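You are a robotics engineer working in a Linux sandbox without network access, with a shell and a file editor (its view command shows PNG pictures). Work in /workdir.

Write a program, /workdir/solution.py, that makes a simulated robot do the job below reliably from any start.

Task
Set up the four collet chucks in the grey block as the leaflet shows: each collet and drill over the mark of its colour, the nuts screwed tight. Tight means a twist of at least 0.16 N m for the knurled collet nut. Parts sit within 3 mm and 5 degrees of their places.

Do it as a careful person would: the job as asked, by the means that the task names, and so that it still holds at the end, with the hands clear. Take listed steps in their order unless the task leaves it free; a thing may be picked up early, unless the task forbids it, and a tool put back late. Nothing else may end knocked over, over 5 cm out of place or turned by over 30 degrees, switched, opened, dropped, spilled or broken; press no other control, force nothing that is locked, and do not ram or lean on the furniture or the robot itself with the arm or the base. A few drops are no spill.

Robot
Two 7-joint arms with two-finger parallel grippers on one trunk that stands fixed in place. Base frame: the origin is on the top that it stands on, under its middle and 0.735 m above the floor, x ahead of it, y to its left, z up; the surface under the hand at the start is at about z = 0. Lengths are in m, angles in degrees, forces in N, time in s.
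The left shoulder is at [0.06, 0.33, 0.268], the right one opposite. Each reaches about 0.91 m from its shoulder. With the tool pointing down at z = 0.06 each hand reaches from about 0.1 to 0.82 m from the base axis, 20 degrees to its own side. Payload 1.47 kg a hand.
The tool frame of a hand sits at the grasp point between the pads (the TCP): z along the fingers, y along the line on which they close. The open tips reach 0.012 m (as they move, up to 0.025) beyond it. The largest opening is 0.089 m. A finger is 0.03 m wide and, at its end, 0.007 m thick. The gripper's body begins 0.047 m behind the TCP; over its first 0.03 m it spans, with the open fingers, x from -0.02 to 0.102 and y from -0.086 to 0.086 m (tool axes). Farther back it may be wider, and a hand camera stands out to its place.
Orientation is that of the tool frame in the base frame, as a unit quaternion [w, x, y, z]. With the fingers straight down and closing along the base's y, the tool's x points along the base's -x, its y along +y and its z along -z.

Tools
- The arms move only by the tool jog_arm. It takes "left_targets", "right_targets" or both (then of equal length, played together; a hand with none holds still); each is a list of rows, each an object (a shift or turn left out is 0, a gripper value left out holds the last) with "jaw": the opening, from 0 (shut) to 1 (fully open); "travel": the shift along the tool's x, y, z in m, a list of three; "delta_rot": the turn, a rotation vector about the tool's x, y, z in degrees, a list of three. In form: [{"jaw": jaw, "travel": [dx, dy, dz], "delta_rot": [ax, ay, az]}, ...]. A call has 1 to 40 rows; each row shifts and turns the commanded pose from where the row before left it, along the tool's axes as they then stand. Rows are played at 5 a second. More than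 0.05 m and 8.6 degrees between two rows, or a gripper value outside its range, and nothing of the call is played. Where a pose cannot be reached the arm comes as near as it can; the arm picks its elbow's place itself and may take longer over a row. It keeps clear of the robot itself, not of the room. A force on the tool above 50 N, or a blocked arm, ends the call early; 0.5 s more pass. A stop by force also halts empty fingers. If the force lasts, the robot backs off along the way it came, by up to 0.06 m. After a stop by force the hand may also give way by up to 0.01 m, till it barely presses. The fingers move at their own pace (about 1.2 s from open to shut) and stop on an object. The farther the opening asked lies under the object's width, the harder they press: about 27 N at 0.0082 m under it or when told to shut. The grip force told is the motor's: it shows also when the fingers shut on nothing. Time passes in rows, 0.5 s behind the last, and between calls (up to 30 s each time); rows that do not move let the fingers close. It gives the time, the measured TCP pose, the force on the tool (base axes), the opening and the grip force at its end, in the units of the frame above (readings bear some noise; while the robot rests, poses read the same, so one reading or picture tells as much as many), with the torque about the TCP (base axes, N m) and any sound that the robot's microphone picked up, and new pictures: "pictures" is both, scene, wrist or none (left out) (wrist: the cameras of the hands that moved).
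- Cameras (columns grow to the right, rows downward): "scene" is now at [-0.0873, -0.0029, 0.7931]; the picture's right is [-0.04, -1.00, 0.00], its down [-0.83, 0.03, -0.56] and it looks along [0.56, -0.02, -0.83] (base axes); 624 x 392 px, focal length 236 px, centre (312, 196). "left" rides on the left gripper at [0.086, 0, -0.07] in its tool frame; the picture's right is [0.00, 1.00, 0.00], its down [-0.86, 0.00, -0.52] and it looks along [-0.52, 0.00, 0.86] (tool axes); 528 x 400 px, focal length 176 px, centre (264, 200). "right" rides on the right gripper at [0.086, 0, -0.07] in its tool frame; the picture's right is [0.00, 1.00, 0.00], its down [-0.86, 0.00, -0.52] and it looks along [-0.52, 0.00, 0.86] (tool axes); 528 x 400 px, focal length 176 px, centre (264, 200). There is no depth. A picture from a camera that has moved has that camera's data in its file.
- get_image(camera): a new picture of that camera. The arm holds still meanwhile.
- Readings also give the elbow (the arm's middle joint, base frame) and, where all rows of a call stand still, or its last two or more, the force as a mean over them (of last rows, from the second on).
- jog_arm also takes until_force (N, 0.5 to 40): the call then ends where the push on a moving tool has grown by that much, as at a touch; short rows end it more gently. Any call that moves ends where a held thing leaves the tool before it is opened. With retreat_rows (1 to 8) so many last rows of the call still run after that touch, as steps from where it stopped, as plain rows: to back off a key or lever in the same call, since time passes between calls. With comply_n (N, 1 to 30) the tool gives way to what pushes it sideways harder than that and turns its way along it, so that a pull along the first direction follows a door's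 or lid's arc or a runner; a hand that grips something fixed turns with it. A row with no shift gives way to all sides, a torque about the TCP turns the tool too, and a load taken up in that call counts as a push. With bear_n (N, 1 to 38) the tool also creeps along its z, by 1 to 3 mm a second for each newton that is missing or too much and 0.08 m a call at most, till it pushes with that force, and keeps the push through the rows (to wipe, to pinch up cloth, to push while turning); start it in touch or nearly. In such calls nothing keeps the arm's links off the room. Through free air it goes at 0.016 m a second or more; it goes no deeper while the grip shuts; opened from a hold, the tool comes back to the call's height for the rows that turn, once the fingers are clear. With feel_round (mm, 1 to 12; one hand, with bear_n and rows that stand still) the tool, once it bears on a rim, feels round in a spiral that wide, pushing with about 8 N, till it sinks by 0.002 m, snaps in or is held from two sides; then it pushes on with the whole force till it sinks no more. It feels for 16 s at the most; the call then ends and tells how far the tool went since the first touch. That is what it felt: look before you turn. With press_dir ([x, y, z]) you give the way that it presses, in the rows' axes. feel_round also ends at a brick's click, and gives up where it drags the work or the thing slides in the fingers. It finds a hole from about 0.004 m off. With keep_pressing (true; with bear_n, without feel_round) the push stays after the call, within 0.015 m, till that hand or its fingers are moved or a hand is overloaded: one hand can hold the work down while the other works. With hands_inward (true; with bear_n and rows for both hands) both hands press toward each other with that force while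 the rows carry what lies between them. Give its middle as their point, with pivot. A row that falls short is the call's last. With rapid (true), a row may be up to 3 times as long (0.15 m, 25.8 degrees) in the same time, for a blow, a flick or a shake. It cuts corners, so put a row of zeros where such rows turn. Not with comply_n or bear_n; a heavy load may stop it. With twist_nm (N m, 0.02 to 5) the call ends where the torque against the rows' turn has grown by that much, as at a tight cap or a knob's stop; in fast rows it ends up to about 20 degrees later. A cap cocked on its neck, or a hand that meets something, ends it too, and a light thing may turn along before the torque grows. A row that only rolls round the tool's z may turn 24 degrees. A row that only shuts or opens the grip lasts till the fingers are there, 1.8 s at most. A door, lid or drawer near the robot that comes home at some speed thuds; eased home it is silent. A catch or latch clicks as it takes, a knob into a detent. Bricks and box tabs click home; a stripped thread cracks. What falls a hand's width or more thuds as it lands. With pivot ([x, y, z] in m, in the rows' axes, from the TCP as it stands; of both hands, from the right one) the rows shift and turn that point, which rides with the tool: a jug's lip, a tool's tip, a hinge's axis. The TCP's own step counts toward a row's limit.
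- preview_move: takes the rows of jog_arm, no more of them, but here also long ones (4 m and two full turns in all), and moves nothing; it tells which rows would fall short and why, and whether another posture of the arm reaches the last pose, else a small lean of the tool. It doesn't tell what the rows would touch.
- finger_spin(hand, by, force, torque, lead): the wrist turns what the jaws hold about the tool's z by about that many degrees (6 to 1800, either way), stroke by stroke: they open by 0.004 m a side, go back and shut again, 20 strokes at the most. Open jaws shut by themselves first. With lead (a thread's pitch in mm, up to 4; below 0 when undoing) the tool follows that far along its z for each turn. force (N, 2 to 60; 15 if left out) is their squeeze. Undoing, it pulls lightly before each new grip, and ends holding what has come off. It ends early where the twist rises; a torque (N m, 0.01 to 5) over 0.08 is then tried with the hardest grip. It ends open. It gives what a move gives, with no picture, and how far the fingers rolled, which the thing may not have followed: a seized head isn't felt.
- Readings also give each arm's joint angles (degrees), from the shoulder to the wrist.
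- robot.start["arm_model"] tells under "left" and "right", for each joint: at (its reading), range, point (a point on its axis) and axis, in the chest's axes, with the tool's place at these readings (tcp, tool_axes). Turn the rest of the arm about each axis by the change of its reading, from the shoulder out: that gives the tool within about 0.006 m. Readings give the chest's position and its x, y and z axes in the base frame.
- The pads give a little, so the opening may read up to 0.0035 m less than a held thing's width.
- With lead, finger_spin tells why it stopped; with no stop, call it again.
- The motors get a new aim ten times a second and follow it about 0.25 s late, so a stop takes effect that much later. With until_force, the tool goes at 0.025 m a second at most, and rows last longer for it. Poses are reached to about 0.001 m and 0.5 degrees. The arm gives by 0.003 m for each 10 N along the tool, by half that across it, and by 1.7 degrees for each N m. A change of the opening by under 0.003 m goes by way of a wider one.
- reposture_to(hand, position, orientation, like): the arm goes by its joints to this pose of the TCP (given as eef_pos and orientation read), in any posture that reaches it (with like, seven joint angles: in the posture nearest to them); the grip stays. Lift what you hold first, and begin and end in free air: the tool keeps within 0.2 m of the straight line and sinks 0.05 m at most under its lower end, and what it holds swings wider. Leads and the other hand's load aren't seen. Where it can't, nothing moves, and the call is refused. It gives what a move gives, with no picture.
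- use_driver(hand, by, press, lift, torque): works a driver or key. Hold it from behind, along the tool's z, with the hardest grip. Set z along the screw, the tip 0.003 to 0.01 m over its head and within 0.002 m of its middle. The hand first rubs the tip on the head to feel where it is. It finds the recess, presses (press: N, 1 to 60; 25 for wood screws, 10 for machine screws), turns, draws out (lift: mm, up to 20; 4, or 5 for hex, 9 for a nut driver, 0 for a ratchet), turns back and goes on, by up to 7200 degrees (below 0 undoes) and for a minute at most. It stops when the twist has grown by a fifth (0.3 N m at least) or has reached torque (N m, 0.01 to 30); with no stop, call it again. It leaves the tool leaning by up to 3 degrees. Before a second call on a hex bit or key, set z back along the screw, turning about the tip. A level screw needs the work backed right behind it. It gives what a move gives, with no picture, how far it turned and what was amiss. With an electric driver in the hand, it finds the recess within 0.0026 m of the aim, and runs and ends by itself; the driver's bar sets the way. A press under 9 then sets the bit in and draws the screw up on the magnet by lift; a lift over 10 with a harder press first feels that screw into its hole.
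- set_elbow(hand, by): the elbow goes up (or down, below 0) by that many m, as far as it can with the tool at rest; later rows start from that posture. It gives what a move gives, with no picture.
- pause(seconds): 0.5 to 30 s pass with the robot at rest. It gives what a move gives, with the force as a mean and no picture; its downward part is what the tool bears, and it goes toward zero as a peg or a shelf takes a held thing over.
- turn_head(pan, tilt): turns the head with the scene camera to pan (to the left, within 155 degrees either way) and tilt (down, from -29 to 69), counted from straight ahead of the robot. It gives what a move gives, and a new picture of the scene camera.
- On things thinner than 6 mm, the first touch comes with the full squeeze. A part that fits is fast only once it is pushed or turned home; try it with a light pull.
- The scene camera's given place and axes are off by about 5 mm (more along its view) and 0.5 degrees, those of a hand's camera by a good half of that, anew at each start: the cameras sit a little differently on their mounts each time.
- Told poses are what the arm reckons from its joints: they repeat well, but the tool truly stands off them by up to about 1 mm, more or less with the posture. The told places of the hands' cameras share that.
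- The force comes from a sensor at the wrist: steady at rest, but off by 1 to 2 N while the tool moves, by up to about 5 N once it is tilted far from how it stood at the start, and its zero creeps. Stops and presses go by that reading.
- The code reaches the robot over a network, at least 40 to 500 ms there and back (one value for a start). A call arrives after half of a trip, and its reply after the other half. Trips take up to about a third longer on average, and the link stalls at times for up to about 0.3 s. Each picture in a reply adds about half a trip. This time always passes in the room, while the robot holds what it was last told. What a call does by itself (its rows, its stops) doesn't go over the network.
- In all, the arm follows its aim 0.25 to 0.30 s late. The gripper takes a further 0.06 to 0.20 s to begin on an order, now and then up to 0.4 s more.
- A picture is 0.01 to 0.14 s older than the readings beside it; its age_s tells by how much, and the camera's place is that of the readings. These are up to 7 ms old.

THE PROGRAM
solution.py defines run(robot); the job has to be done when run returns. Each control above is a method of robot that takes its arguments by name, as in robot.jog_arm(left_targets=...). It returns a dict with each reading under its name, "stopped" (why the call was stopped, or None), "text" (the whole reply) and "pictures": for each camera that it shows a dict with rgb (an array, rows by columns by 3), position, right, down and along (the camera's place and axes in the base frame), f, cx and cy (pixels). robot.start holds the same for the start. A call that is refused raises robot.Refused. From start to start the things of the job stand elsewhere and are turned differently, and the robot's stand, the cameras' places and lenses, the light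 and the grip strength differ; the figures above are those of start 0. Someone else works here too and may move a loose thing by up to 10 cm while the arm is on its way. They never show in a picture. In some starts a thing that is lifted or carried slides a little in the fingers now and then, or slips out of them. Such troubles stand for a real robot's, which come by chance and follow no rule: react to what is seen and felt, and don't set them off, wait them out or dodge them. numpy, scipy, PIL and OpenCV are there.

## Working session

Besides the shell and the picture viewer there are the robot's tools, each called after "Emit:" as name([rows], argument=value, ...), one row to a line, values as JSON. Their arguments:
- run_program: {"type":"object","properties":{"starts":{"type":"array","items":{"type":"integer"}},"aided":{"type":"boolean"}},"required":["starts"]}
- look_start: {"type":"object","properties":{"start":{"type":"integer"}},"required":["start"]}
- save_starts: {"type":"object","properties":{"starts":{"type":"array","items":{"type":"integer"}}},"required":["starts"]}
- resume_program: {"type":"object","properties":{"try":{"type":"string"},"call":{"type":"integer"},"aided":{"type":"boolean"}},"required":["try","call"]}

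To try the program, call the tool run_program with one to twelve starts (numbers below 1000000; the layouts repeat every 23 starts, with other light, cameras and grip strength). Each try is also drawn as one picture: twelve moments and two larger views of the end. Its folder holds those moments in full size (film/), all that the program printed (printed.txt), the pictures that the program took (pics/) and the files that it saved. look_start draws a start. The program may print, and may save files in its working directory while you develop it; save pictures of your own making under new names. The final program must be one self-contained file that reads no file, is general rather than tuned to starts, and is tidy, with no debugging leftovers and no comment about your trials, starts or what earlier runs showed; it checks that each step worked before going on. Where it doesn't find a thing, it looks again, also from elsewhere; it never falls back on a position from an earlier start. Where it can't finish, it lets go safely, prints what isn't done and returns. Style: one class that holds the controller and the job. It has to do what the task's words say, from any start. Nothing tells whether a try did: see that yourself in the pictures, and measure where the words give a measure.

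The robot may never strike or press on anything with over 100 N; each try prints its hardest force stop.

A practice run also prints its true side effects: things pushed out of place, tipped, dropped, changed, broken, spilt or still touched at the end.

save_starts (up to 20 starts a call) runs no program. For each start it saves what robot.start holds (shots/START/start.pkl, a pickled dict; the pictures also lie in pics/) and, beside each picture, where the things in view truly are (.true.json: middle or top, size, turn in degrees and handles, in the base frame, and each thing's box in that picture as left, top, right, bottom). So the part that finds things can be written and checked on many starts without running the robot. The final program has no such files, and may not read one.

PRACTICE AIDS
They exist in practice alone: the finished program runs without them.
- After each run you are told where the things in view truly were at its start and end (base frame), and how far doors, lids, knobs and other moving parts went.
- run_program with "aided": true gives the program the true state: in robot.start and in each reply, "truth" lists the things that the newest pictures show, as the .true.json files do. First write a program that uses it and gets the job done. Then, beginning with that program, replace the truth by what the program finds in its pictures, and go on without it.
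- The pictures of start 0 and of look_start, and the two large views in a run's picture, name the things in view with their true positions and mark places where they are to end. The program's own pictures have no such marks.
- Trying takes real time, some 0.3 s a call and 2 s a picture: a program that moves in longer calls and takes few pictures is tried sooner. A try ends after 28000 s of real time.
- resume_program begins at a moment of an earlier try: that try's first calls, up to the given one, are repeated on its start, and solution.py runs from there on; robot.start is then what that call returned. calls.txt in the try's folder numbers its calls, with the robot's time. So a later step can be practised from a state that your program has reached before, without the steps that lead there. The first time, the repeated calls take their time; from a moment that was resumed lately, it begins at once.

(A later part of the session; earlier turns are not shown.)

View /workdir/pics/sc.png

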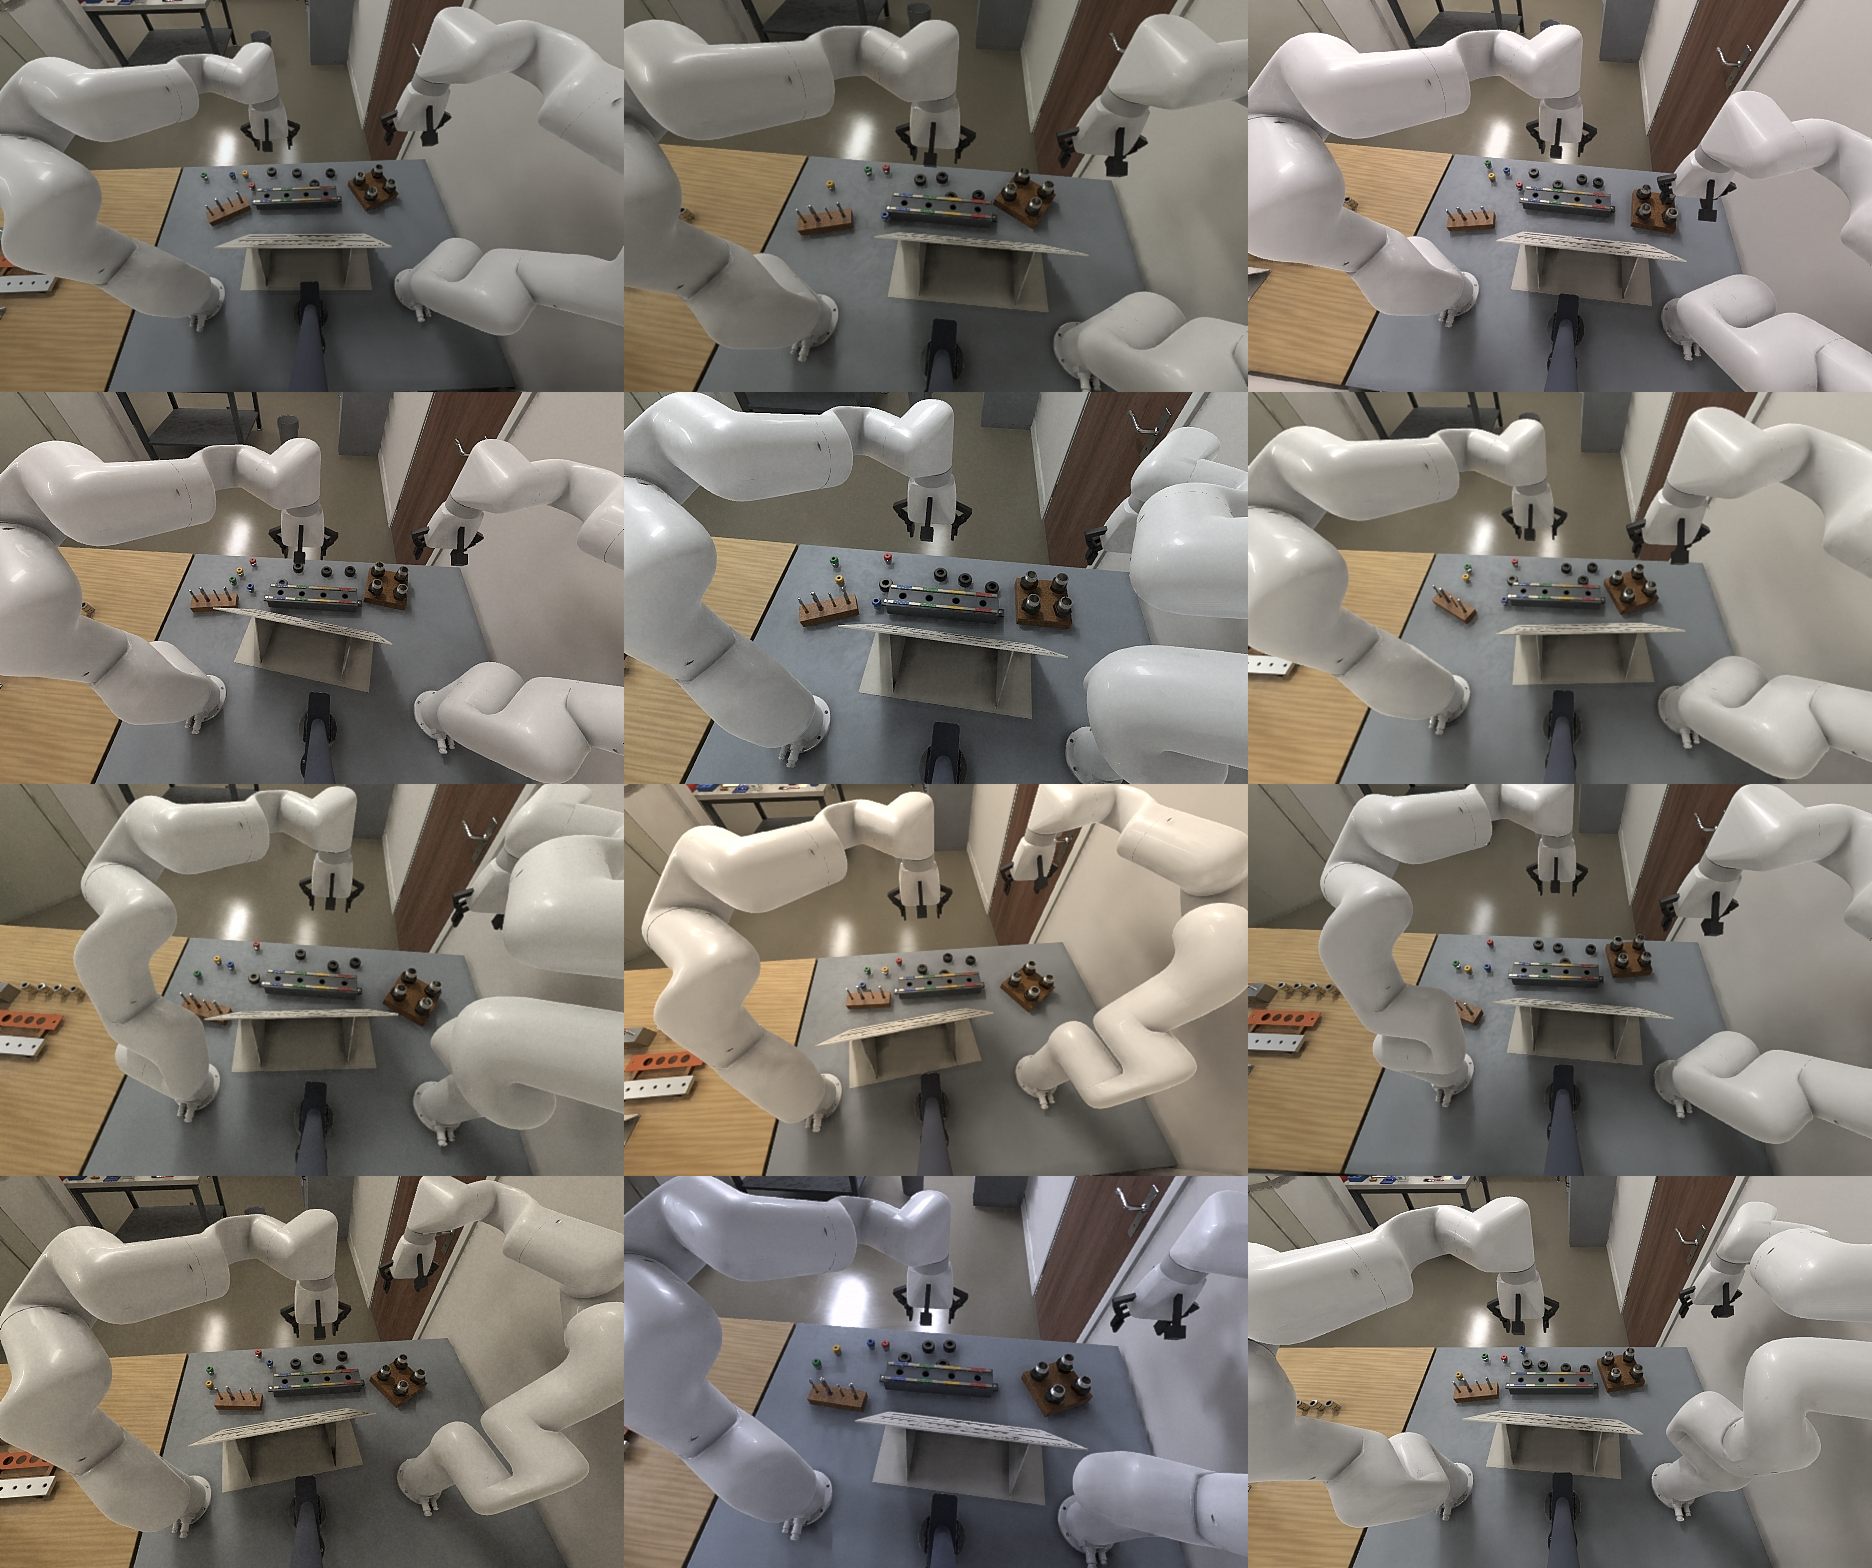

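```bash
cd /workdir; mkdir -p dev; cat > dev/base.py <<'E'
import numpy as np, pickle
from scipy.spatial.transform import Rotation as Rot
DOWN = np.diag([-1.0, 1.0, -1.0])
def rz(d): return Rot.from_euler('z', d, degrees=True).as_matrix()
def ry(d): return Rot.from_euler('y', d, degrees=True).as_matrix()
def tool(yaw=0, pitch=0): return rz(yaw) @ DOWN @ ry(pitch)
class B:
    def __init__(s, robot):
        s.r = robot; s.last = robot.start; s.n = 0
    def pos(s, h): return np.array(s.last[h + '_eef_pos'])
    def rot(s, h):
        w, x, y, z = s.last[h + '_orientation']; return Rot.from_quat([x, y, z, w]).as_matrix()
    def rows(s, p0, R0, p, R, step=0.04, ang=8):
        rv = Rot.from_matrix(R0.T @ R).as_rotvec(degrees=True)
        n = max(1, int(np.ceil(np.linalg.norm(p - p0) / step)), int(np.ceil(np.linalg.norm(rv) / ang)))
        out = []; Rc = R0
        for i in range(n):
            out.append({'travel': (Rc.T @ (p - p0) / n).tolist(), 'delta_rot': (rv / n).tolist()})
            Rc = Rc @ Rot.from_rotvec(rv / n, degrees=True).as_matrix()
        return out
    def jog(s, h, rows, **kw):
        s.last = s.r.jog_arm(**{h + '_targets': rows}, **kw); return s.last
    def go(s, h, p=None, R=None, jaw=None, step=0.04, **kw):
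        p = s.pos(h) if p is None else np.array(p, float); R = s.rot(h) if R is None else R
        rows = s.rows(s.pos(h), s.rot(h), p, R, step)
        if jaw is not None: rows[0]['jaw'] = jaw
        for i in range(0, len(rows), 40):
            s.jog(h, rows[i:i + 40], **kw)
            if s.last['stopped']: break
        s.say(h, 'go %s' % np.round(p, 4))
        return s.last
    def say(s, h, t=''):
        l = s.last
        R = s.rot(h); e = Rot.from_matrix(R @ DOWN.T).as_euler('xyz', degrees=True)
        print(t, '| t', l['time_s'], l[h + '_eef_pos'], np.round(e, 1), 'F', l[h + '_contact_force'], 'T', l[h + '_ft_torque'], 'gap', l[h + '_finger_gap'], l[h + '_finger_force'], 'j7', l[h + '_joint angles'][6], 'stop', l['stopped'], l.get('sound', ''))
    def pic(s, cam, name=None):
        r = s.r.get_image(camera=cam); s.n += 1
        pickle.dump((r, {k: v for k, v in s.last.items() if k != 'pictures'}), open('%s.pkl' % (name or 'p%02d' % s.n), 'wb'))
        return r
E
cat dev/base.py > solution.py; cat >> solution.py <<'E'
def run(robot):
    b = B(robot); h='left'
    print(robot.start.get('truth'))
    b.go('right',[0.35,-0.45,0.3])
    b.go(h,[0.45,0.05,0.27],tool(-90)); print(b.last['text'])
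    b.go(h,[0.45,0.05,0.27],tool(0)); print(b.last['text'])
    b.go(h,[0.45,0.05,0.27],tool(90)); print(b.last['text'])
    b.go(h,[0.45,0.05,0.27],tool(179)); print(b.last['text'])
    r=b.pic(h); print(r['text']); print(r.keys()); print(r.get('truth'))
    for y in (0.13,0.0,-0.13):
        b.go(h,[0.34,y,0.25],tool(179,-28)); b.pic(h)
        b.go(h,[0.37,y,0.19],tool(179,-22)); b.pic(h)
    b.go(h,[0.42,0.05,0.16],tool(179)); r=b.pic(h); print(r.get('truth'))
E
```

```text
(no output)
```

Emit:
run_program(starts=[0], aided=true)

```text
start 0: the program ran to its end; ended at 31 s after 20 calls; force stops 0; side effects: none; picture: runs/004_start0/film.png
truly, at the start (base frame, m): collet chuck middle [0.496, -0.284, 0.048], turned -176.0 degrees; six millimetre collet middle [0.476, 0.22, 0.018], turned 105.0 degrees; six millimetre drill middle [0.377, 0.282, 0.05], turned 116.0 degrees; collet chuck middle [0.462, -0.207, 0.048], turned 134.0 degrees; eight millimetre collet middle [0.539, 0.255, 0.018], turned 128.0 degrees; eight millimetre drill middle [0.343, 0.351, 0.053], turned 116.0 degrees; collet chuck middle [0.422, -0.316, 0.048], turned -146.0 degrees; ten millimetre collet middle [0.537, 0.426, 0.018], turned 56.0 degrees; ten millimetre drill middle [0.394, 0.248, 0.056], turned 116.0 degrees; collet chuck middle [0.389, -0.24, 0.048], turned 79.0 degrees; twelve millimetre collet middle [0.536, 0.309, 0.018], turned 114.0 degrees; twelve millimetre drill middle [0.36, 0.317, 0.059], turned 116.0 degrees; knurled collet nut middle [0.538, -0.102, 0.012], turned 16.0 degrees; knurled collet nut middle [0.482, -0.032, 0.012], turned 26.0 degrees; knurled collet nut middle [0.543, 0.04, 0.012], turned -29.0 degrees; knurled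 collet nut middle [0.556, 0.148, 0.012], turned 22.0 degrees
truly, at the end (base frame, m): collet chuck middle [0.496, -0.284, 0.048], turned -176.0 degrees; six millimetre collet middle [0.476, 0.22, 0.018], turned 105.0 degrees; six millimetre drill middle [0.377, 0.282, 0.05], turned 116.0 degrees; collet chuck middle [0.462, -0.207, 0.048], turned 134.0 degrees; eight millimetre collet middle [0.539, 0.255, 0.018], turned 128.0 degrees; eight millimetre drill middle [0.343, 0.351, 0.053], turned 116.0 degrees; collet chuck middle [0.422, -0.316, 0.048], turned -146.0 degrees; ten millimetre collet middle [0.537, 0.426, 0.018], turned 56.0 degrees; ten millimetre drill middle [0.394, 0.248, 0.056], turned 116.0 degrees; collet chuck middle [0.389, -0.24, 0.048], turned 79.0 degrees; twelve millimetre collet middle [0.536, 0.309, 0.018], turned 114.0 degrees; twelve millimetre drill middle [0.36, 0.317, 0.059], turned 116.0 degrees; knurled collet nut middle [0.538, -0.102, 0.012], turned 16.0 degrees; knurled collet nut middle [0.482, -0.032, 0.012], turned 26.0 degrees; knurled collet nut middle [0.543, 0.04, 0.012], turned -29.0 degrees; knurled collet nut middle [0.556, 0.148, 0.012], turned 22.0 degrees
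9, 0.1596] [  0.2  -0.5 178.7] F [-0.3, 0.0, -0.3] T [0.01, -0.02, 0.0] gap 0.0888 0.1 j7 78.8 stop None 
[{'name': 'collet chuck', 'centre': [0.496, -0.284, 0.048], 'size': [0.05, 0.04, 0.086], 'yaw': -176.0, 'tilt': 0, 'foot_top_z': [0.005, 0.091]}, {'name': 'six millimetre collet', 'centre': [0.476, 0.22, 0.018], 'size': [0.026, 0.026, 0.035], 'yaw': 105.0, 'tilt': 0, 'foot_top_z': [0.0, 0.035]}, {'name': 'six millimetre drill', 'centre': [0.377, 0.282, 0.05], 'size': [0.006, 0.006, 0.09], 'yaw': 116.0, 'tilt': 0, 'foot_top_z': [0.005, 0.095]}, {'name': 'collet chuck', 'centre': [0.462, -0.207, 0.048], 'size': [0.05, 0.04, 0.086], 'yaw': 134.0, 'tilt': 0, 'foot_top_z': [0.005, 0.091]}, {'name': 'eight millimetre collet', 'centre': [0.539, 0.255, 0.018], 'size': [0.026, 0.026, 0.035], 'yaw': 128.0, 'tilt': 0, 'foot_top_z': [0.0, 0.035]}, {'name': 'eight millimetre drill', 'centre': [0.343, 0.351, 0.053], 'size': [0.008, 0.008, 0.096], 'yaw': 116.0, 'tilt': 0, 'foot_top_z': [0.005, 0.101]}, {'name': 'collet chuck', 'centre': [0.422, -0.316, 0.048], 'size': [0.05, 0.04, 0.086], 'yaw': -146.0, 'tilt': 0, 'foot_top_z': [0.005, 0.091]}, {'name': 'ten millimetre collet', 'centre': [0.537, 0.426, 0.018], 'size': [0.026, 0.026, 0.035], 'yaw': 56.0, 'tilt': 0, 'foot_top_z': [0.0, 0.035]}, {'name': 'ten millimetre drill', 'centre': [0.394, 0.248, 0.056], 'size': [0.01, 0.01, 0.102], 'yaw': 116.0, 'tilt': 0, 'foot_top_z': [0.005, 0.107]}, {'name': 'collet chuck', 'centre': [0.389, -0.24, 0.048], 'size': [0.05, 0.04, 0.086], 'yaw': 79.0, 'tilt': 0, 'foot_top_z': [0.005, 0.091]}, {'name': 'twelve millimetre collet', 'centre': [0.536, 0.309, 0.018], 'size': [0.026, 0.026, 0.035], 'yaw': 114.0, 'tilt': 0, 'foot_top_z': [0.0, 0.035]}, {'name': 'twelve millimetre drill', 'centre': [0.36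, 0.317, 0.059], 'size': [0.012, 0.012, 0.108], 'yaw': 116.0, 'tilt': 0, 'foot_top_z': [0.005, 0.113]}, {'name': 'knurled collet nut', 'centre': [0.538, -0.102, 0.012], 'size': [0.042, 0.042, 0.023], 'yaw': 16.0, 'tilt': 0, 'foot_top_z': [0.0, 0.023]}, {'name': 'knurled collet nut', 'centre': [0.482, -0.032, 0.012], 'size': [0.042, 0.042, 0.023], 'yaw': 26.0, 'tilt': 0, 'foot_top_z': [0.0, 0.023]}, {'name': 'knurled collet nut', 'centre': [0.543, 0.04, 0.012], 'size': [0.042, 0.042, 0.023], 'yaw': -29.0, 'tilt': 0, 'foot_top_z': [0.0, 0.023]}, {'name': 'knurled collet nut', 'centre': [0.556, 0.148, 0.012], 'size': [0.042, 0.042, 0.023], 'yaw': 22.0, 'tilt': 0, 'foot_top_z': [0.0, 0.023]}]
```

```bash
cd /workdir/runs/004_start0; ls . pics film; cat calls.txt | cut -c1-200 | head -30; grep -v "^\[{" printed.txt | cut -c1-300 | grep -v right_ | head -70
```

```text
.:
calls.txt
film
film.png
p01.pkl
p02.pkl
p03.pkl
p04.pkl
p05.pkl
p06.pkl
p07.pkl
p08.pkl
pics
printed.txt
solution.py

film:
00_0s.png
01_7s.png
02_7s.png
03_14s.png
04_14s.png
05_19s.png
06_19s.png
07_24s.png
08_24s.png
09_30s.png
10_30s.png
11_31s.png

pics:
000_left.json
000_left.png
000_right.json
000_right.png
000_scene.json
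000_scene.png
008_left.json
008_left.png
011_left.json
011_left.png
013_left.json
013_left.png
015_left.json
015_left.png
018_left.json
018_left.png
020_left.json
020_left.png
022_left.json
022_left.png
025_left.json
025_left.png
1 2.0 s jog_arm
2 7.3 s jog_arm
3 10.4 s jog_arm
4 13.7 s jog_arm
5 16.9 s jog_arm
6 17.2 s get_image
7 19.0 s jog_arm
8 19.3 s get_image
9 20.7 s jog_arm
10 21.0 s get_image
11 22.8 s jog_arm
12 23.1 s get_image
13 24.5 s jog_arm
14 24.8 s get_image
15 26.8 s jog_arm
16 27.1 s get_image
17 28.2 s jog_arm
18 28.5 s get_image
19 30.5 s jog_arm
20 30.9 s get_image
go [ 0.35 -0.45  0.3 ] | t 2.0 [0.3686, -0.3133, 0.3396] [0. 0. 0.] F [-0.3, 0.0, 0.1] T [0.0, -0.06, 0.01] gap 0.0888 0.0 j7 -163.7 stop stopped in row 3 (right hand): the arm was blocked (forearm on something outside); the commanded pose is now the measured one 
go [0.45 0.05 0.27] | t 7.3 [0.4499, 0.0549, 0.2687] [ -0.2   0.1 -82.3] F [-0.2, -0.1, 0.2] T [0.01, -0.03, 0.01] gap 0.0888 0.0 j7 -175.3 stop None 
time_s: 7.3
left_eef_pos: [0.4499, 0.0549, 0.2687]
left_orientation: [-0.002, 0.658, 0.753, -0.001]
left_contact_force: [-0.2, -0.1, 0.2]
left_ft_torque: [0.01, -0.03, 0.01]
left_finger_gap: 0.0888
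left_finger_force: 0.0
left_joint angles: [166.7, -97.3, -44.6, 102.2, -87.6, 135.9, -175.3]
left_elbow: [0.3559, 0.3619, 0.268]
left hand out of reach, approached as far as the arm can: row 12 (row 12: joint 7 at its end (1 is at the shoulder); short by 0.005 m and 8.0 degrees)
left joints allow a turn about the tool's z of: [0.0, -350.0]
chest position: [0.0001, -0.0001, 0.268]
chest axes: [[1.0, -0.0001, 0.0], [0.0001, 1.0, 0.0], [0.0, 0.0, 1.0]]
head pan, tilt: [-2.3, 56.3]
hardest press of base, trunk or arm so far: 46 N
stops so far: 1
go [0.45 0.05 0.27] | t 10.4 [0.4499, 0.0495, 0.2694] [ 0.1  0.  -0.1] F [-0.2, 0.0, 0.0] T [0.01, -0.04, -0.01] gap 0.0888 0.1 j7 -94.1 stop None 
time_s: 10.4
left_eef_pos: [0.4499, 0.0495, 0.2694]
left_orientation: [0.0, 0.001, 1.0, 0.001]
left_contact_force: [-0.2, 0.0, 0.0]
left_ft_torque: [0.01, -0.04, -0.01]
left_finger_gap: 0.0888
left_finger_force: 0.1
left_joint angles: [160.6, -89.2, -52.8, 101.9, -80.2, 126.2, -94.1]
left_elbow: [0.3501, 0.388, 0.3039]
left joints allow a turn about the tool's z of: [80.0, -360.0]
chest position: [0.0001, -0.0001, 0.268]
chest axes: [[1.0, 0.0, 0.0], [0.0, 1.0, 0.0], [0.0, 0.0, 1.0]]
head pan, tilt: [-2.3, 56.3]
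hardest press of base, trunk or arm so far: 46 N
stops so far: 1
go [0.45 0.05 0.27] | t 13.7 [0.4499, 0.0499, 0.2698] [ 0.   0.2 90.3] F [-0.1, 0.0, -0.1] T [0.0, -0.03, -0.01] gap 0.0888 0.1 j7 -4.8 stop None 
time_s: 13.7
left_eef_pos: [0.4499, 0.0499, 0.2698]
left_orientation: [0.001, 0.709, -0.705, 0.001]
left_contact_force: [-0.1, 0.0, -0.1]
left_ft_torque: [0.0, -0.03, -0.01]
left_finger_gap: 0.0888
left_finger_force: 0.1
left_joint angles: [157.1, -84.7, -56.6, 102.3, -76.0, 121.0, -4.8]
left_elbow: [0.343, 0.402, 0.3238]
left joints allow a turn about the tool's z of: [170.0, -270.0]
chest position: [0.0001, -0.0001, 0.268]
chest axes: [[1.0, 0.0, 0.0], [0.0, 1.0, 0.0], [0.0, 0.0, 1.0]]
head pan, tilt: [-2.3, 56.3]
hardest press of base, trunk or arm so far: 46 N
stops so far: 1
go [0.45 0.05 0.27] | t 16.9 [0.4497, 0.0496, 0.2695] [1.000e-01 2.000e-01 1.789e+02] F [-0.3, -0.1, -0.1] T [0.01, -0.04, -0.01] gap 0.0888 0.1 j7 82.1 stop None 
time_s: 16.9
left_eef_pos: [0.4497, 0.0496, 0.2695]
left_orientation: [0.001, 1.0, -0.01, 0.002]
left_contact_force: [-0.3, -0.1, -0.1]
left_ft_torque: [0.01, -0.04, -0.01]
left_finger_gap: 0.0888
left_finger_force: 0.1
left_joint angles: [153.2, -78.3, -61.4, 102.9, -70.8, 114.2, 82.1]
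left_elbow: [0.3323, 0.416, 0.3521]
left joints allow a turn about the tool's z of: [260.0, -130.0]
chest position: [0.0001, -0.0001, 0.268]
chest axes: [[1.0, 0.0, 0.0], [0.0, 1.0, 0.0], [0.0, 0.0, 1.0]]
head pan, tilt: [-2.3, 56.3]
hardest press of base, trunk or arm so far: 46 N
stops so far: 1
taken
dict_keys(['stopped', 'text', 'taken', 'truth', 'pictures'])
go [0.34 0.13 0.25] | t 19.0 [0.3402, 0.1304, 0.252] [ -0.  -27.9 179.2] F [0.0, 0.2, 0.2] T [-0.02, 0.0, 0.01] gap 0.0888 0.0 j7 92.2 stop None 
go [0.37 0.13 0.19] | t 20.7 [0.3696, 0.1294, 0.1888] [ -0.2 -22.6 178.9] F [-0.5, -0.1, -0.3] T [0.01, -0.05, -0.01] gap 0.0888 0.0 j7 86.7 stop None 
```

View /workdir/runs/004_start0/film.png

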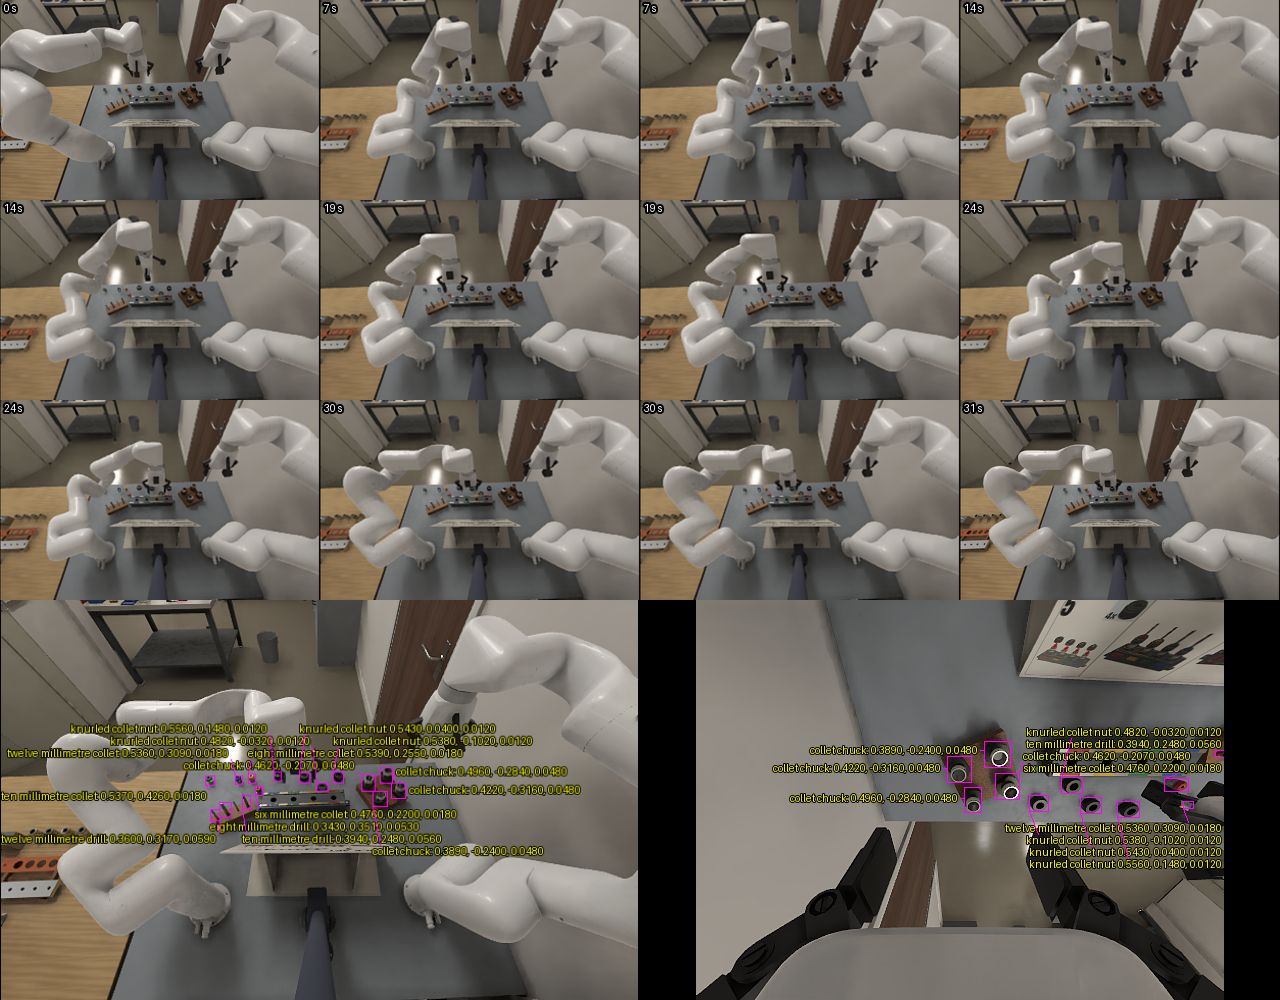

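```bash
cd /workdir/runs/004_start0; grep  right_ printed.txt | head -8; grep "^go" printed.txt | tail -7; cat > /workdir/dev/mont.py <<'E'
import sys
from PIL import Image
out,cols,sc=sys.argv[1],int(sys.argv[2]),float(sys.argv[3])
fs=sys.argv[4:]
crop=None
if fs[0].startswith('crop='):
    crop=tuple(map(int,fs[0][5:].split(','))); fs=fs[1:]
ims=[Image.open(f).convert('RGB') for f in fs]
if crop: ims=[i.crop(crop) for i in ims]
ims=[i.resize((int(i.width*sc),int(i.height*sc)),Image.LANCZOS) for i in ims]
w=max(i.width for i in ims);h=max(i.height for i in ims)
W=Image.new('RGB',(w*cols,h*((len(ims)+cols-1)//cols)))
for k,i in enumerate(ims): W.paste(i,((k%cols)*w,(k//cols)*h))
W.save(out)
E
python /workdir/dev/mont.py /workdir/pics/a.png 2 1.8 pics/008_left.png pics/011_left.png pics/015_left.png pics/020_left.png
```

```text
right_eef_pos: [0.3687, -0.3132, 0.3395]
right_orientation: [0.0, 0.0, 1.0, 0.0]
right_contact_force: [0.0, -0.2, 0.1]
right_ft_torque: [0.03, 0.01, 0.02]
right_finger_gap: 0.0888
right_finger_force: 0.0
right_joint angles: [32.4, -35.9, -20.5, 128.2, -11.9, 86.1, -163.7]
right_elbow: [-0.042, -0.416, 0.534]
go [0.34 0.13 0.25] | t 19.0 [0.3402, 0.1304, 0.252] [ -0.  -27.9 179.2] F [0.0, 0.2, 0.2] T [-0.02, 0.0, 0.01] gap 0.0888 0.0 j7 92.2 stop None 
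go [0.37 0.13 0.19] | t 20.7 [0.3696, 0.1294, 0.1888] [ -0.2 -22.6 178.9] F [-0.5, -0.1, -0.3] T [0.01, -0.05, -0.01] gap 0.0888 0.0 j7 86.7 stop None 
go [0.34 0.   0.25] | t 22.8 [0.34, 0.0003, 0.2504] [-1.00e-01 -2.77e+01  1.79e+02] F [-0.1, 0.3, -0.1] T [-0.05, 0.0, 0.02] gap 0.0888 0.0 j7 95.0 stop None 
go [0.37 0.   0.19] | t 24.5 [0.3693, 0.0002, 0.1899] [ -0.  -22.3 179. ] F [0.0, 0.0, -0.1] T [0.0, 0.02, 0.0] gap 0.0888 0.1 j7 90.5 stop None 
go [ 0.34 -0.13  0.25] | t 26.8 [0.3479, -0.0985, 0.2362] [  0.4 -26.3 178.9] F [0.2, 0.1, -0.1] T [-0.02, 0.03, 0.0] gap 0.0888 0.1 j7 81.0 stop None 
go [ 0.37 -0.13  0.19] | t 28.2 [0.3497, -0.0998, 0.2347] [  0.4 -26.  179.4] F [-0.1, 0.1, -0.1] T [-0.01, 0.0, 0.0] gap 0.0888 0.1 j7 82.1 stop None 
go [0.42 0.05 0.16] | t 30.5 [0.4199, 0.0499, 0.1596] [  0.2  -0.5 178.7] F [-0.3, 0.0, -0.3] T [0.01, -0.02, 0.0] gap 0.0888 0.1 j7 78.8 stop None 
```

View /workdir/pics/a.png

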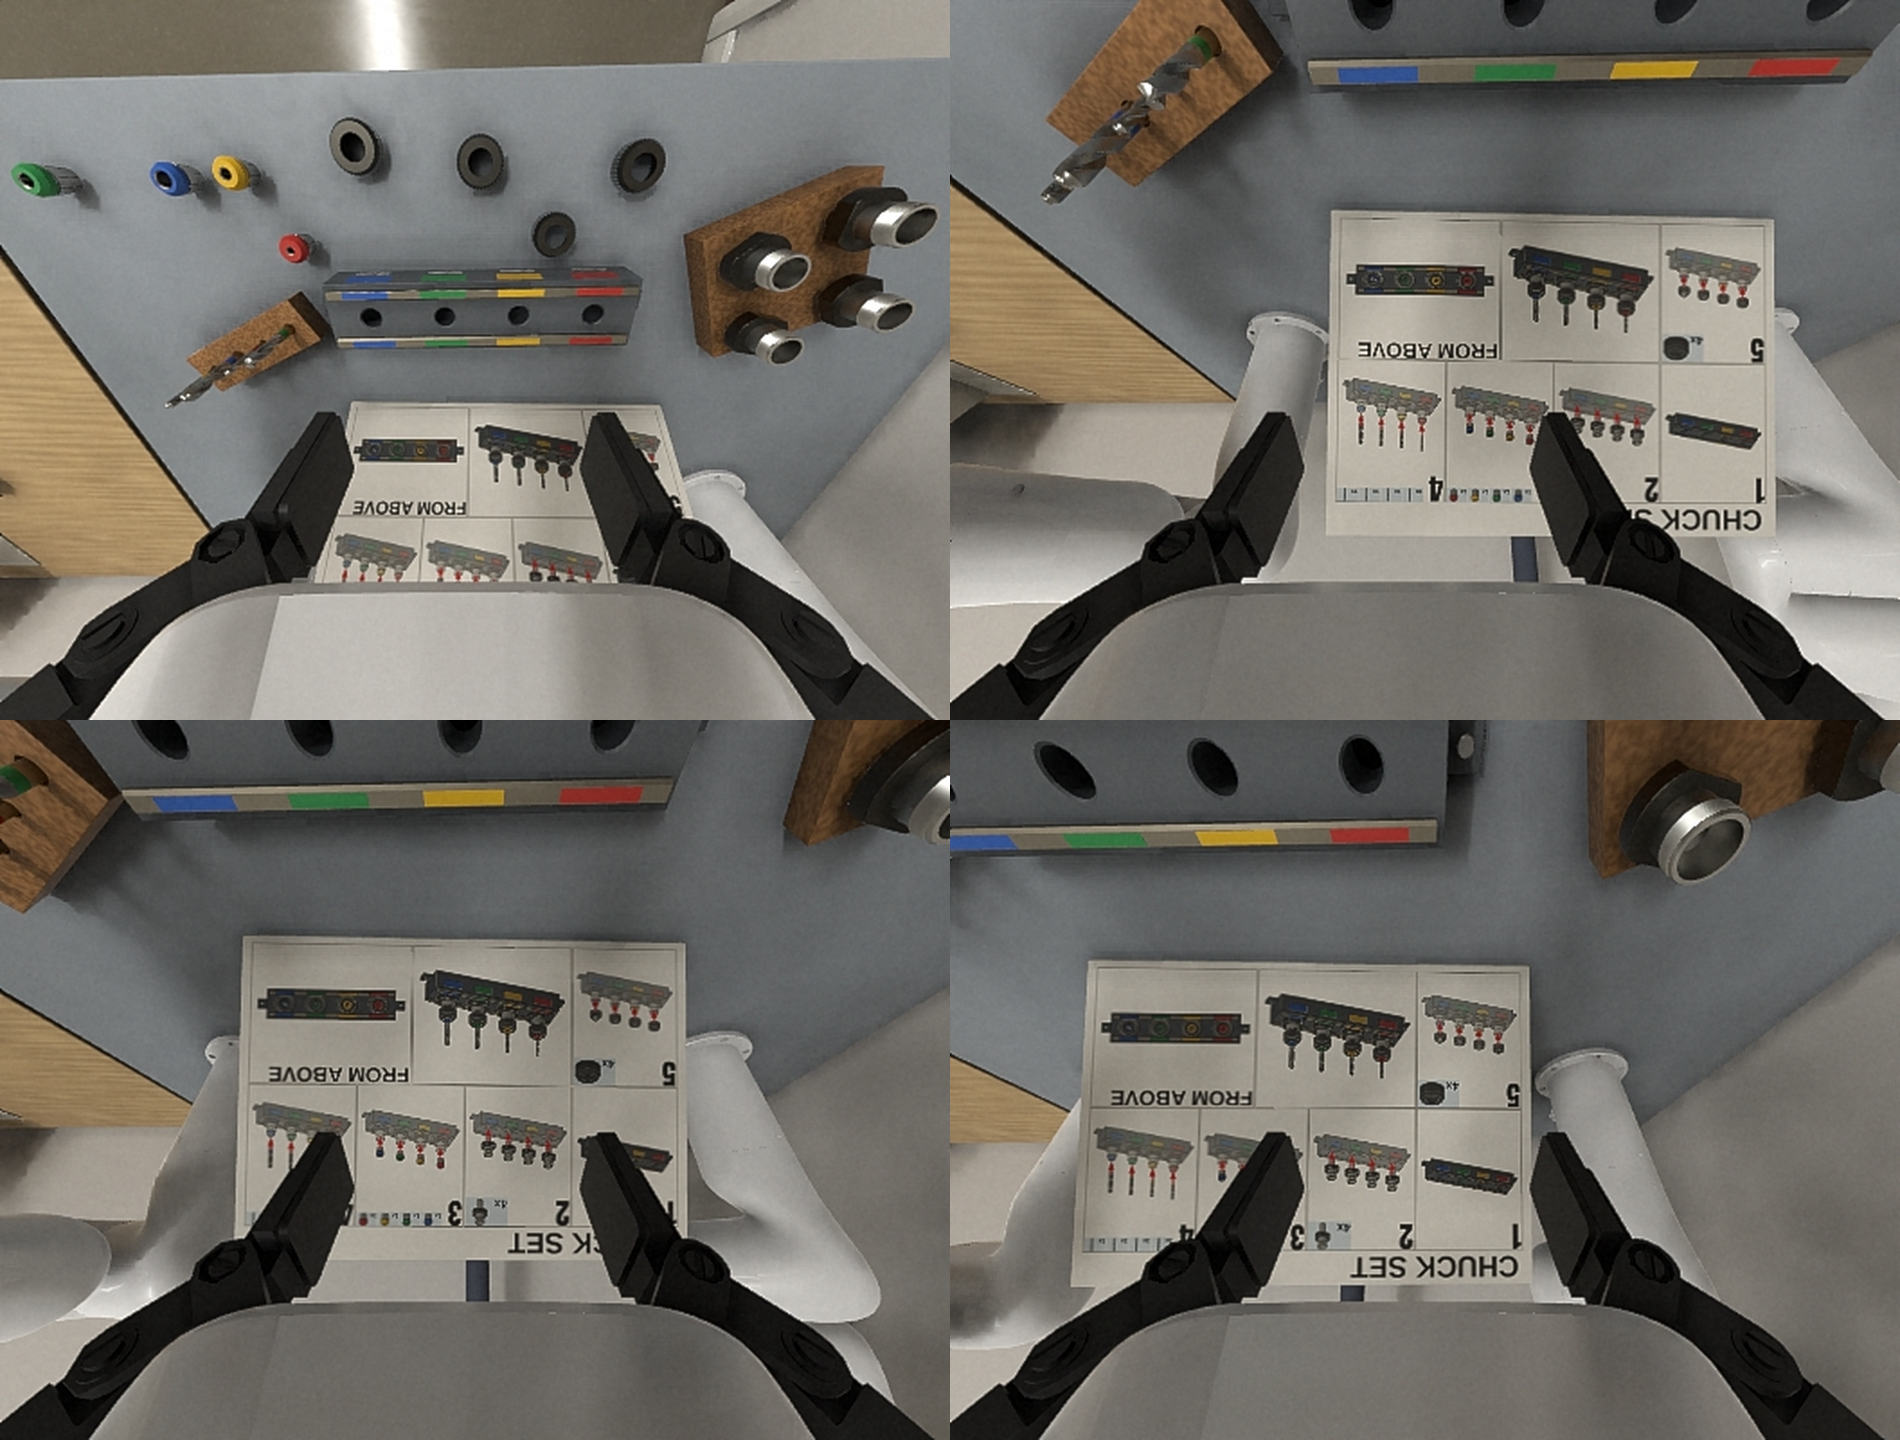

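```bash
cd /workdir; cat dev/base.py > solution.py; cat >> solution.py <<'E'
def run(robot):
    b = B(robot); h='left'
    b.go(h,[0.45,0.1,0.27],tool(90))
    b.go(h,[0.45,0.1,0.27],tool(179))
    for y in (0.16,0.05,-0.04):
        b.go(h,[0.29,y,0.27],tool(179,-28)); b.pic(h)
    for y in (-0.04,0.05,0.16):
        b.go(h,[0.32,y,0.17],tool(179,-15)); b.pic(h)
    b.go(h,[0.39,0.05,0.13],tool(179)); b.pic(h)
    b.go(h,[0.39,0.13,0.095],tool(179)); b.pic(h)
    b.go(h,[0.39,0.0,0.095],tool(179)); b.pic(h)
    b.go(h,[0.50,0.05,0.095],tool(179)); b.pic(h)
    b.go(h,[0.53,0.04,0.045],tool(179)); b.pic(h)
    b.go(h,[0.539,0.255,0.06],tool(179)); b.pic(h)
    b.go(h,[0.58,0.28,0.02],tool(179)); b.pic(h)
    b.go(h,[0.58,0.28,0.14],tool(179))
    b.go(h,[0.37,0.30,0.14],tool(206)); b.pic(h)
    b.go(h,[0.42,0.325,0.14],tool(206))
    b.go(h,[0.42,0.325,0.09],tool(206)); b.pic(h)
    b.go(h,[0.42,0.325,0.2],tool(180))
    h='right'
    b.go(h,[0.44,-0.24,0.2],tool(90)); print(b.last['text'])
    b.go(h,[0.42,-0.26,0.14],tool(179)); b.pic(h); print(b.last['text'])
    b.go(h,[0.496,-0.284,0.12],tool(179)); b.pic(h); print(b.last['text'])
    b.go(h,[0.55,-0.27,0.12],tool(179))
    b.go(h,[0.56,-0.27,0.07],tool(179,-10)); b.pic(h); print(b.last['text'])
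    r=robot.turn_head(pan=-60,tilt=50)
    pickle.dump(r,open('head.pkl','wb'))
E
```

```text
(no output)
```

Emit:
run_program(starts=[0], aided=true)

```text
start 0: the program ran to its end; ended at 56 s after 44 calls; force stops 0; side effects: none; picture: runs/005_start0/film.png
truly, at the start (base frame, m): collet chuck middle [0.496, -0.284, 0.048], turned -176.0 degrees; six millimetre collet middle [0.476, 0.22, 0.018], turned 105.0 degrees; six millimetre drill middle [0.377, 0.282, 0.05], turned 116.0 degrees; collet chuck middle [0.462, -0.207, 0.048], turned 134.0 degrees; eight millimetre collet middle [0.539, 0.255, 0.018], turned 128.0 degrees; eight millimetre drill middle [0.343, 0.351, 0.053], turned 116.0 degrees; collet chuck middle [0.422, -0.316, 0.048], turned -146.0 degrees; ten millimetre collet middle [0.537, 0.426, 0.018], turned 56.0 degrees; ten millimetre drill middle [0.394, 0.248, 0.056], turned 116.0 degrees; collet chuck middle [0.389, -0.24, 0.048], turned 79.0 degrees; twelve millimetre collet middle [0.536, 0.309, 0.018], turned 114.0 degrees; twelve millimetre drill middle [0.36, 0.317, 0.059], turned 116.0 degrees; knurled collet nut middle [0.538, -0.102, 0.012], turned 16.0 degrees; knurled collet nut middle [0.482, -0.032, 0.012], turned 26.0 degrees; knurled collet nut middle [0.543, 0.04, 0.012], turned -29.0 degrees; knurled collet nut middle [0.556, 0.148, 0.012], turned 22.0 degrees
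truly, at the end (base frame, m): collet chuck middle [0.496, -0.284, 0.048], turned -176.0 degrees; six millimetre collet middle [0.476, 0.22, 0.018], turned 105.0 degrees; six millimetre drill middle [0.377, 0.282, 0.05], turned 116.0 degrees; collet chuck middle [0.462, -0.207, 0.048], turned 134.0 degrees; eight millimetre collet middle [0.539, 0.255, 0.018], turned 128.0 degrees; eight millimetre drill middle [0.343, 0.351, 0.053], turned 116.0 degrees; collet chuck middle [0.422, -0.316, 0.048], turned -146.0 degrees; ten millimetre collet middle [0.537, 0.426, 0.018], turned 56.0 degrees; ten millimetre drill middle [0.394, 0.248, 0.056], turned 116.0 degrees; collet chuck middle [0.389, -0.24, 0.048], turned 79.0 degrees; twelve millimetre collet middle [0.543, 0.31, 0.012], turned 128.0 degrees; twelve millimetre drill middle [0.36, 0.317, 0.059], turned 116.0 degrees; knurled collet nut middle [0.538, -0.102, 0.012], turned 16.0 degrees; knurled collet nut middle [0.482, -0.032, 0.012], turned 26.0 degrees; knurled collet nut middle [0.543, 0.04, 0.012], turned -29.0 degrees; knurled collet nut middle [0.556, 0.148, 0.012], turned 22.0 degrees
_force: 0.1
left_joint angles: [-0.9, -19.8, 1.6, 141.7, 0.6, 57.8, 0.3]
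left_elbow: [0.0097, 0.328, 0.561]
right_eef_pos: [0.3944, -0.2768, 0.3163]
right_orientation: [-0.004, -0.173, 0.985, -0.011]
right_contact_force: [-0.3, -0.2, 0.3]
right_ft_torque: [0.03, -0.06, 0.02]
right_finger_gap: 0.0888
right_finger_force: 0.0
right_joint angles: [46.8, -31.6, -28.3, 127.4, -15.6, 82.1, -175.3]
right_elbow: [0.0001, -0.43, 0.542]
right joints allow a turn about the tool's z of: [360.0, -60.0]
the right forearm leant on something, up to 128 N
chest position: [0.0001, -0.0, 0.268]
chest axes: [[1.0, 0.0, 0.0001], [0.0, 1.0, -0.0004], [-0.0001, 0.0004, 1.0]]
head pan, tilt: [-2.3, 56.3]
hardest press of base, trunk or arm so far: 126 N
stops so far: 3
stopped in row 2 (right hand): the arm was blocked (forearm on something outside); the commanded pose is now the measured one
go [ 0.55 -0.27  0.12] | t 52.3 [0.3951, -0.2787, 0.3155] [-1.2  0.9 19.7] F [0.0, -0.1, 0.3] T [0.01, 0.0, 0.01] gap 0.0888 0.0 j7 -175.3 stop stopped in row 2 (right hand): the arm was blocked (forearm on something outside); the commanded pose is now the measured one 
go [ 0.56 -0.27  0.07] | t 53.3 [0.3958, -0.2809, 0.3149] [-1.5  1.  19.6] F [-0.3, 0.0, 0.3] T [-0.02, -0.05, 0.01] gap 0.0888 0.0 j7 -175.3 stop stopped in row 2 (right hand): the arm was blocked (forearm on something outside); the commanded pose is now the measured one 
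time_s: 53.3
left_eef_pos: [0.4195, 0.3248, 0.2]
left_orientation: [0.0, 1.0, 0.0, 0.004]
left_contact_force: [-0.2, -0.1, 0.0]
left_ft_torque: [0.01, -0.02, 0.0]
left_finger_gap: 0.0888
left_finger_force: 0.1
left_joint angles: [-0.9, -19.8, 1.6, 141.7, 0.6, 57.8, 0.3]
left_elbow: [0.0097, 0.328, 0.561]
right_eef_pos: [0.3958, -0.2809, 0.3149]
right_orientation: [-0.006, -0.17, 0.985, -0.014]
right_contact_force: [-0.3, 0.0, 0.3]
right_ft_torque: [-0.02, -0.05, 0.01]
right_finger_gap: 0.0888
right_finger_force: 0.0
right_joint angles: [46.9, -31.4, -28.8, 127.4, -16.1, 82.2, -175.3]
right_elbow: [0.001, -0.43, 0.542]
right joints allow a turn about the tool's z of: [360.0, -60.0]
the right forearm leant on something, up to 42 N
chest position: [-0.0, -0.0, 0.268]
chest axes: [[1.0, 0.0, 0.0002], [0.0, 1.0, -0.0004], [-0.0002, 0.0004, 1.0]]
head pan, tilt: [-2.3, 56.3]
hardest press of base, trunk or arm so far: 126 N
stops so far: 5
stopped in row 2 (right hand): the arm was blocked (forearm on something outside); the commanded pose is now the measured one
```

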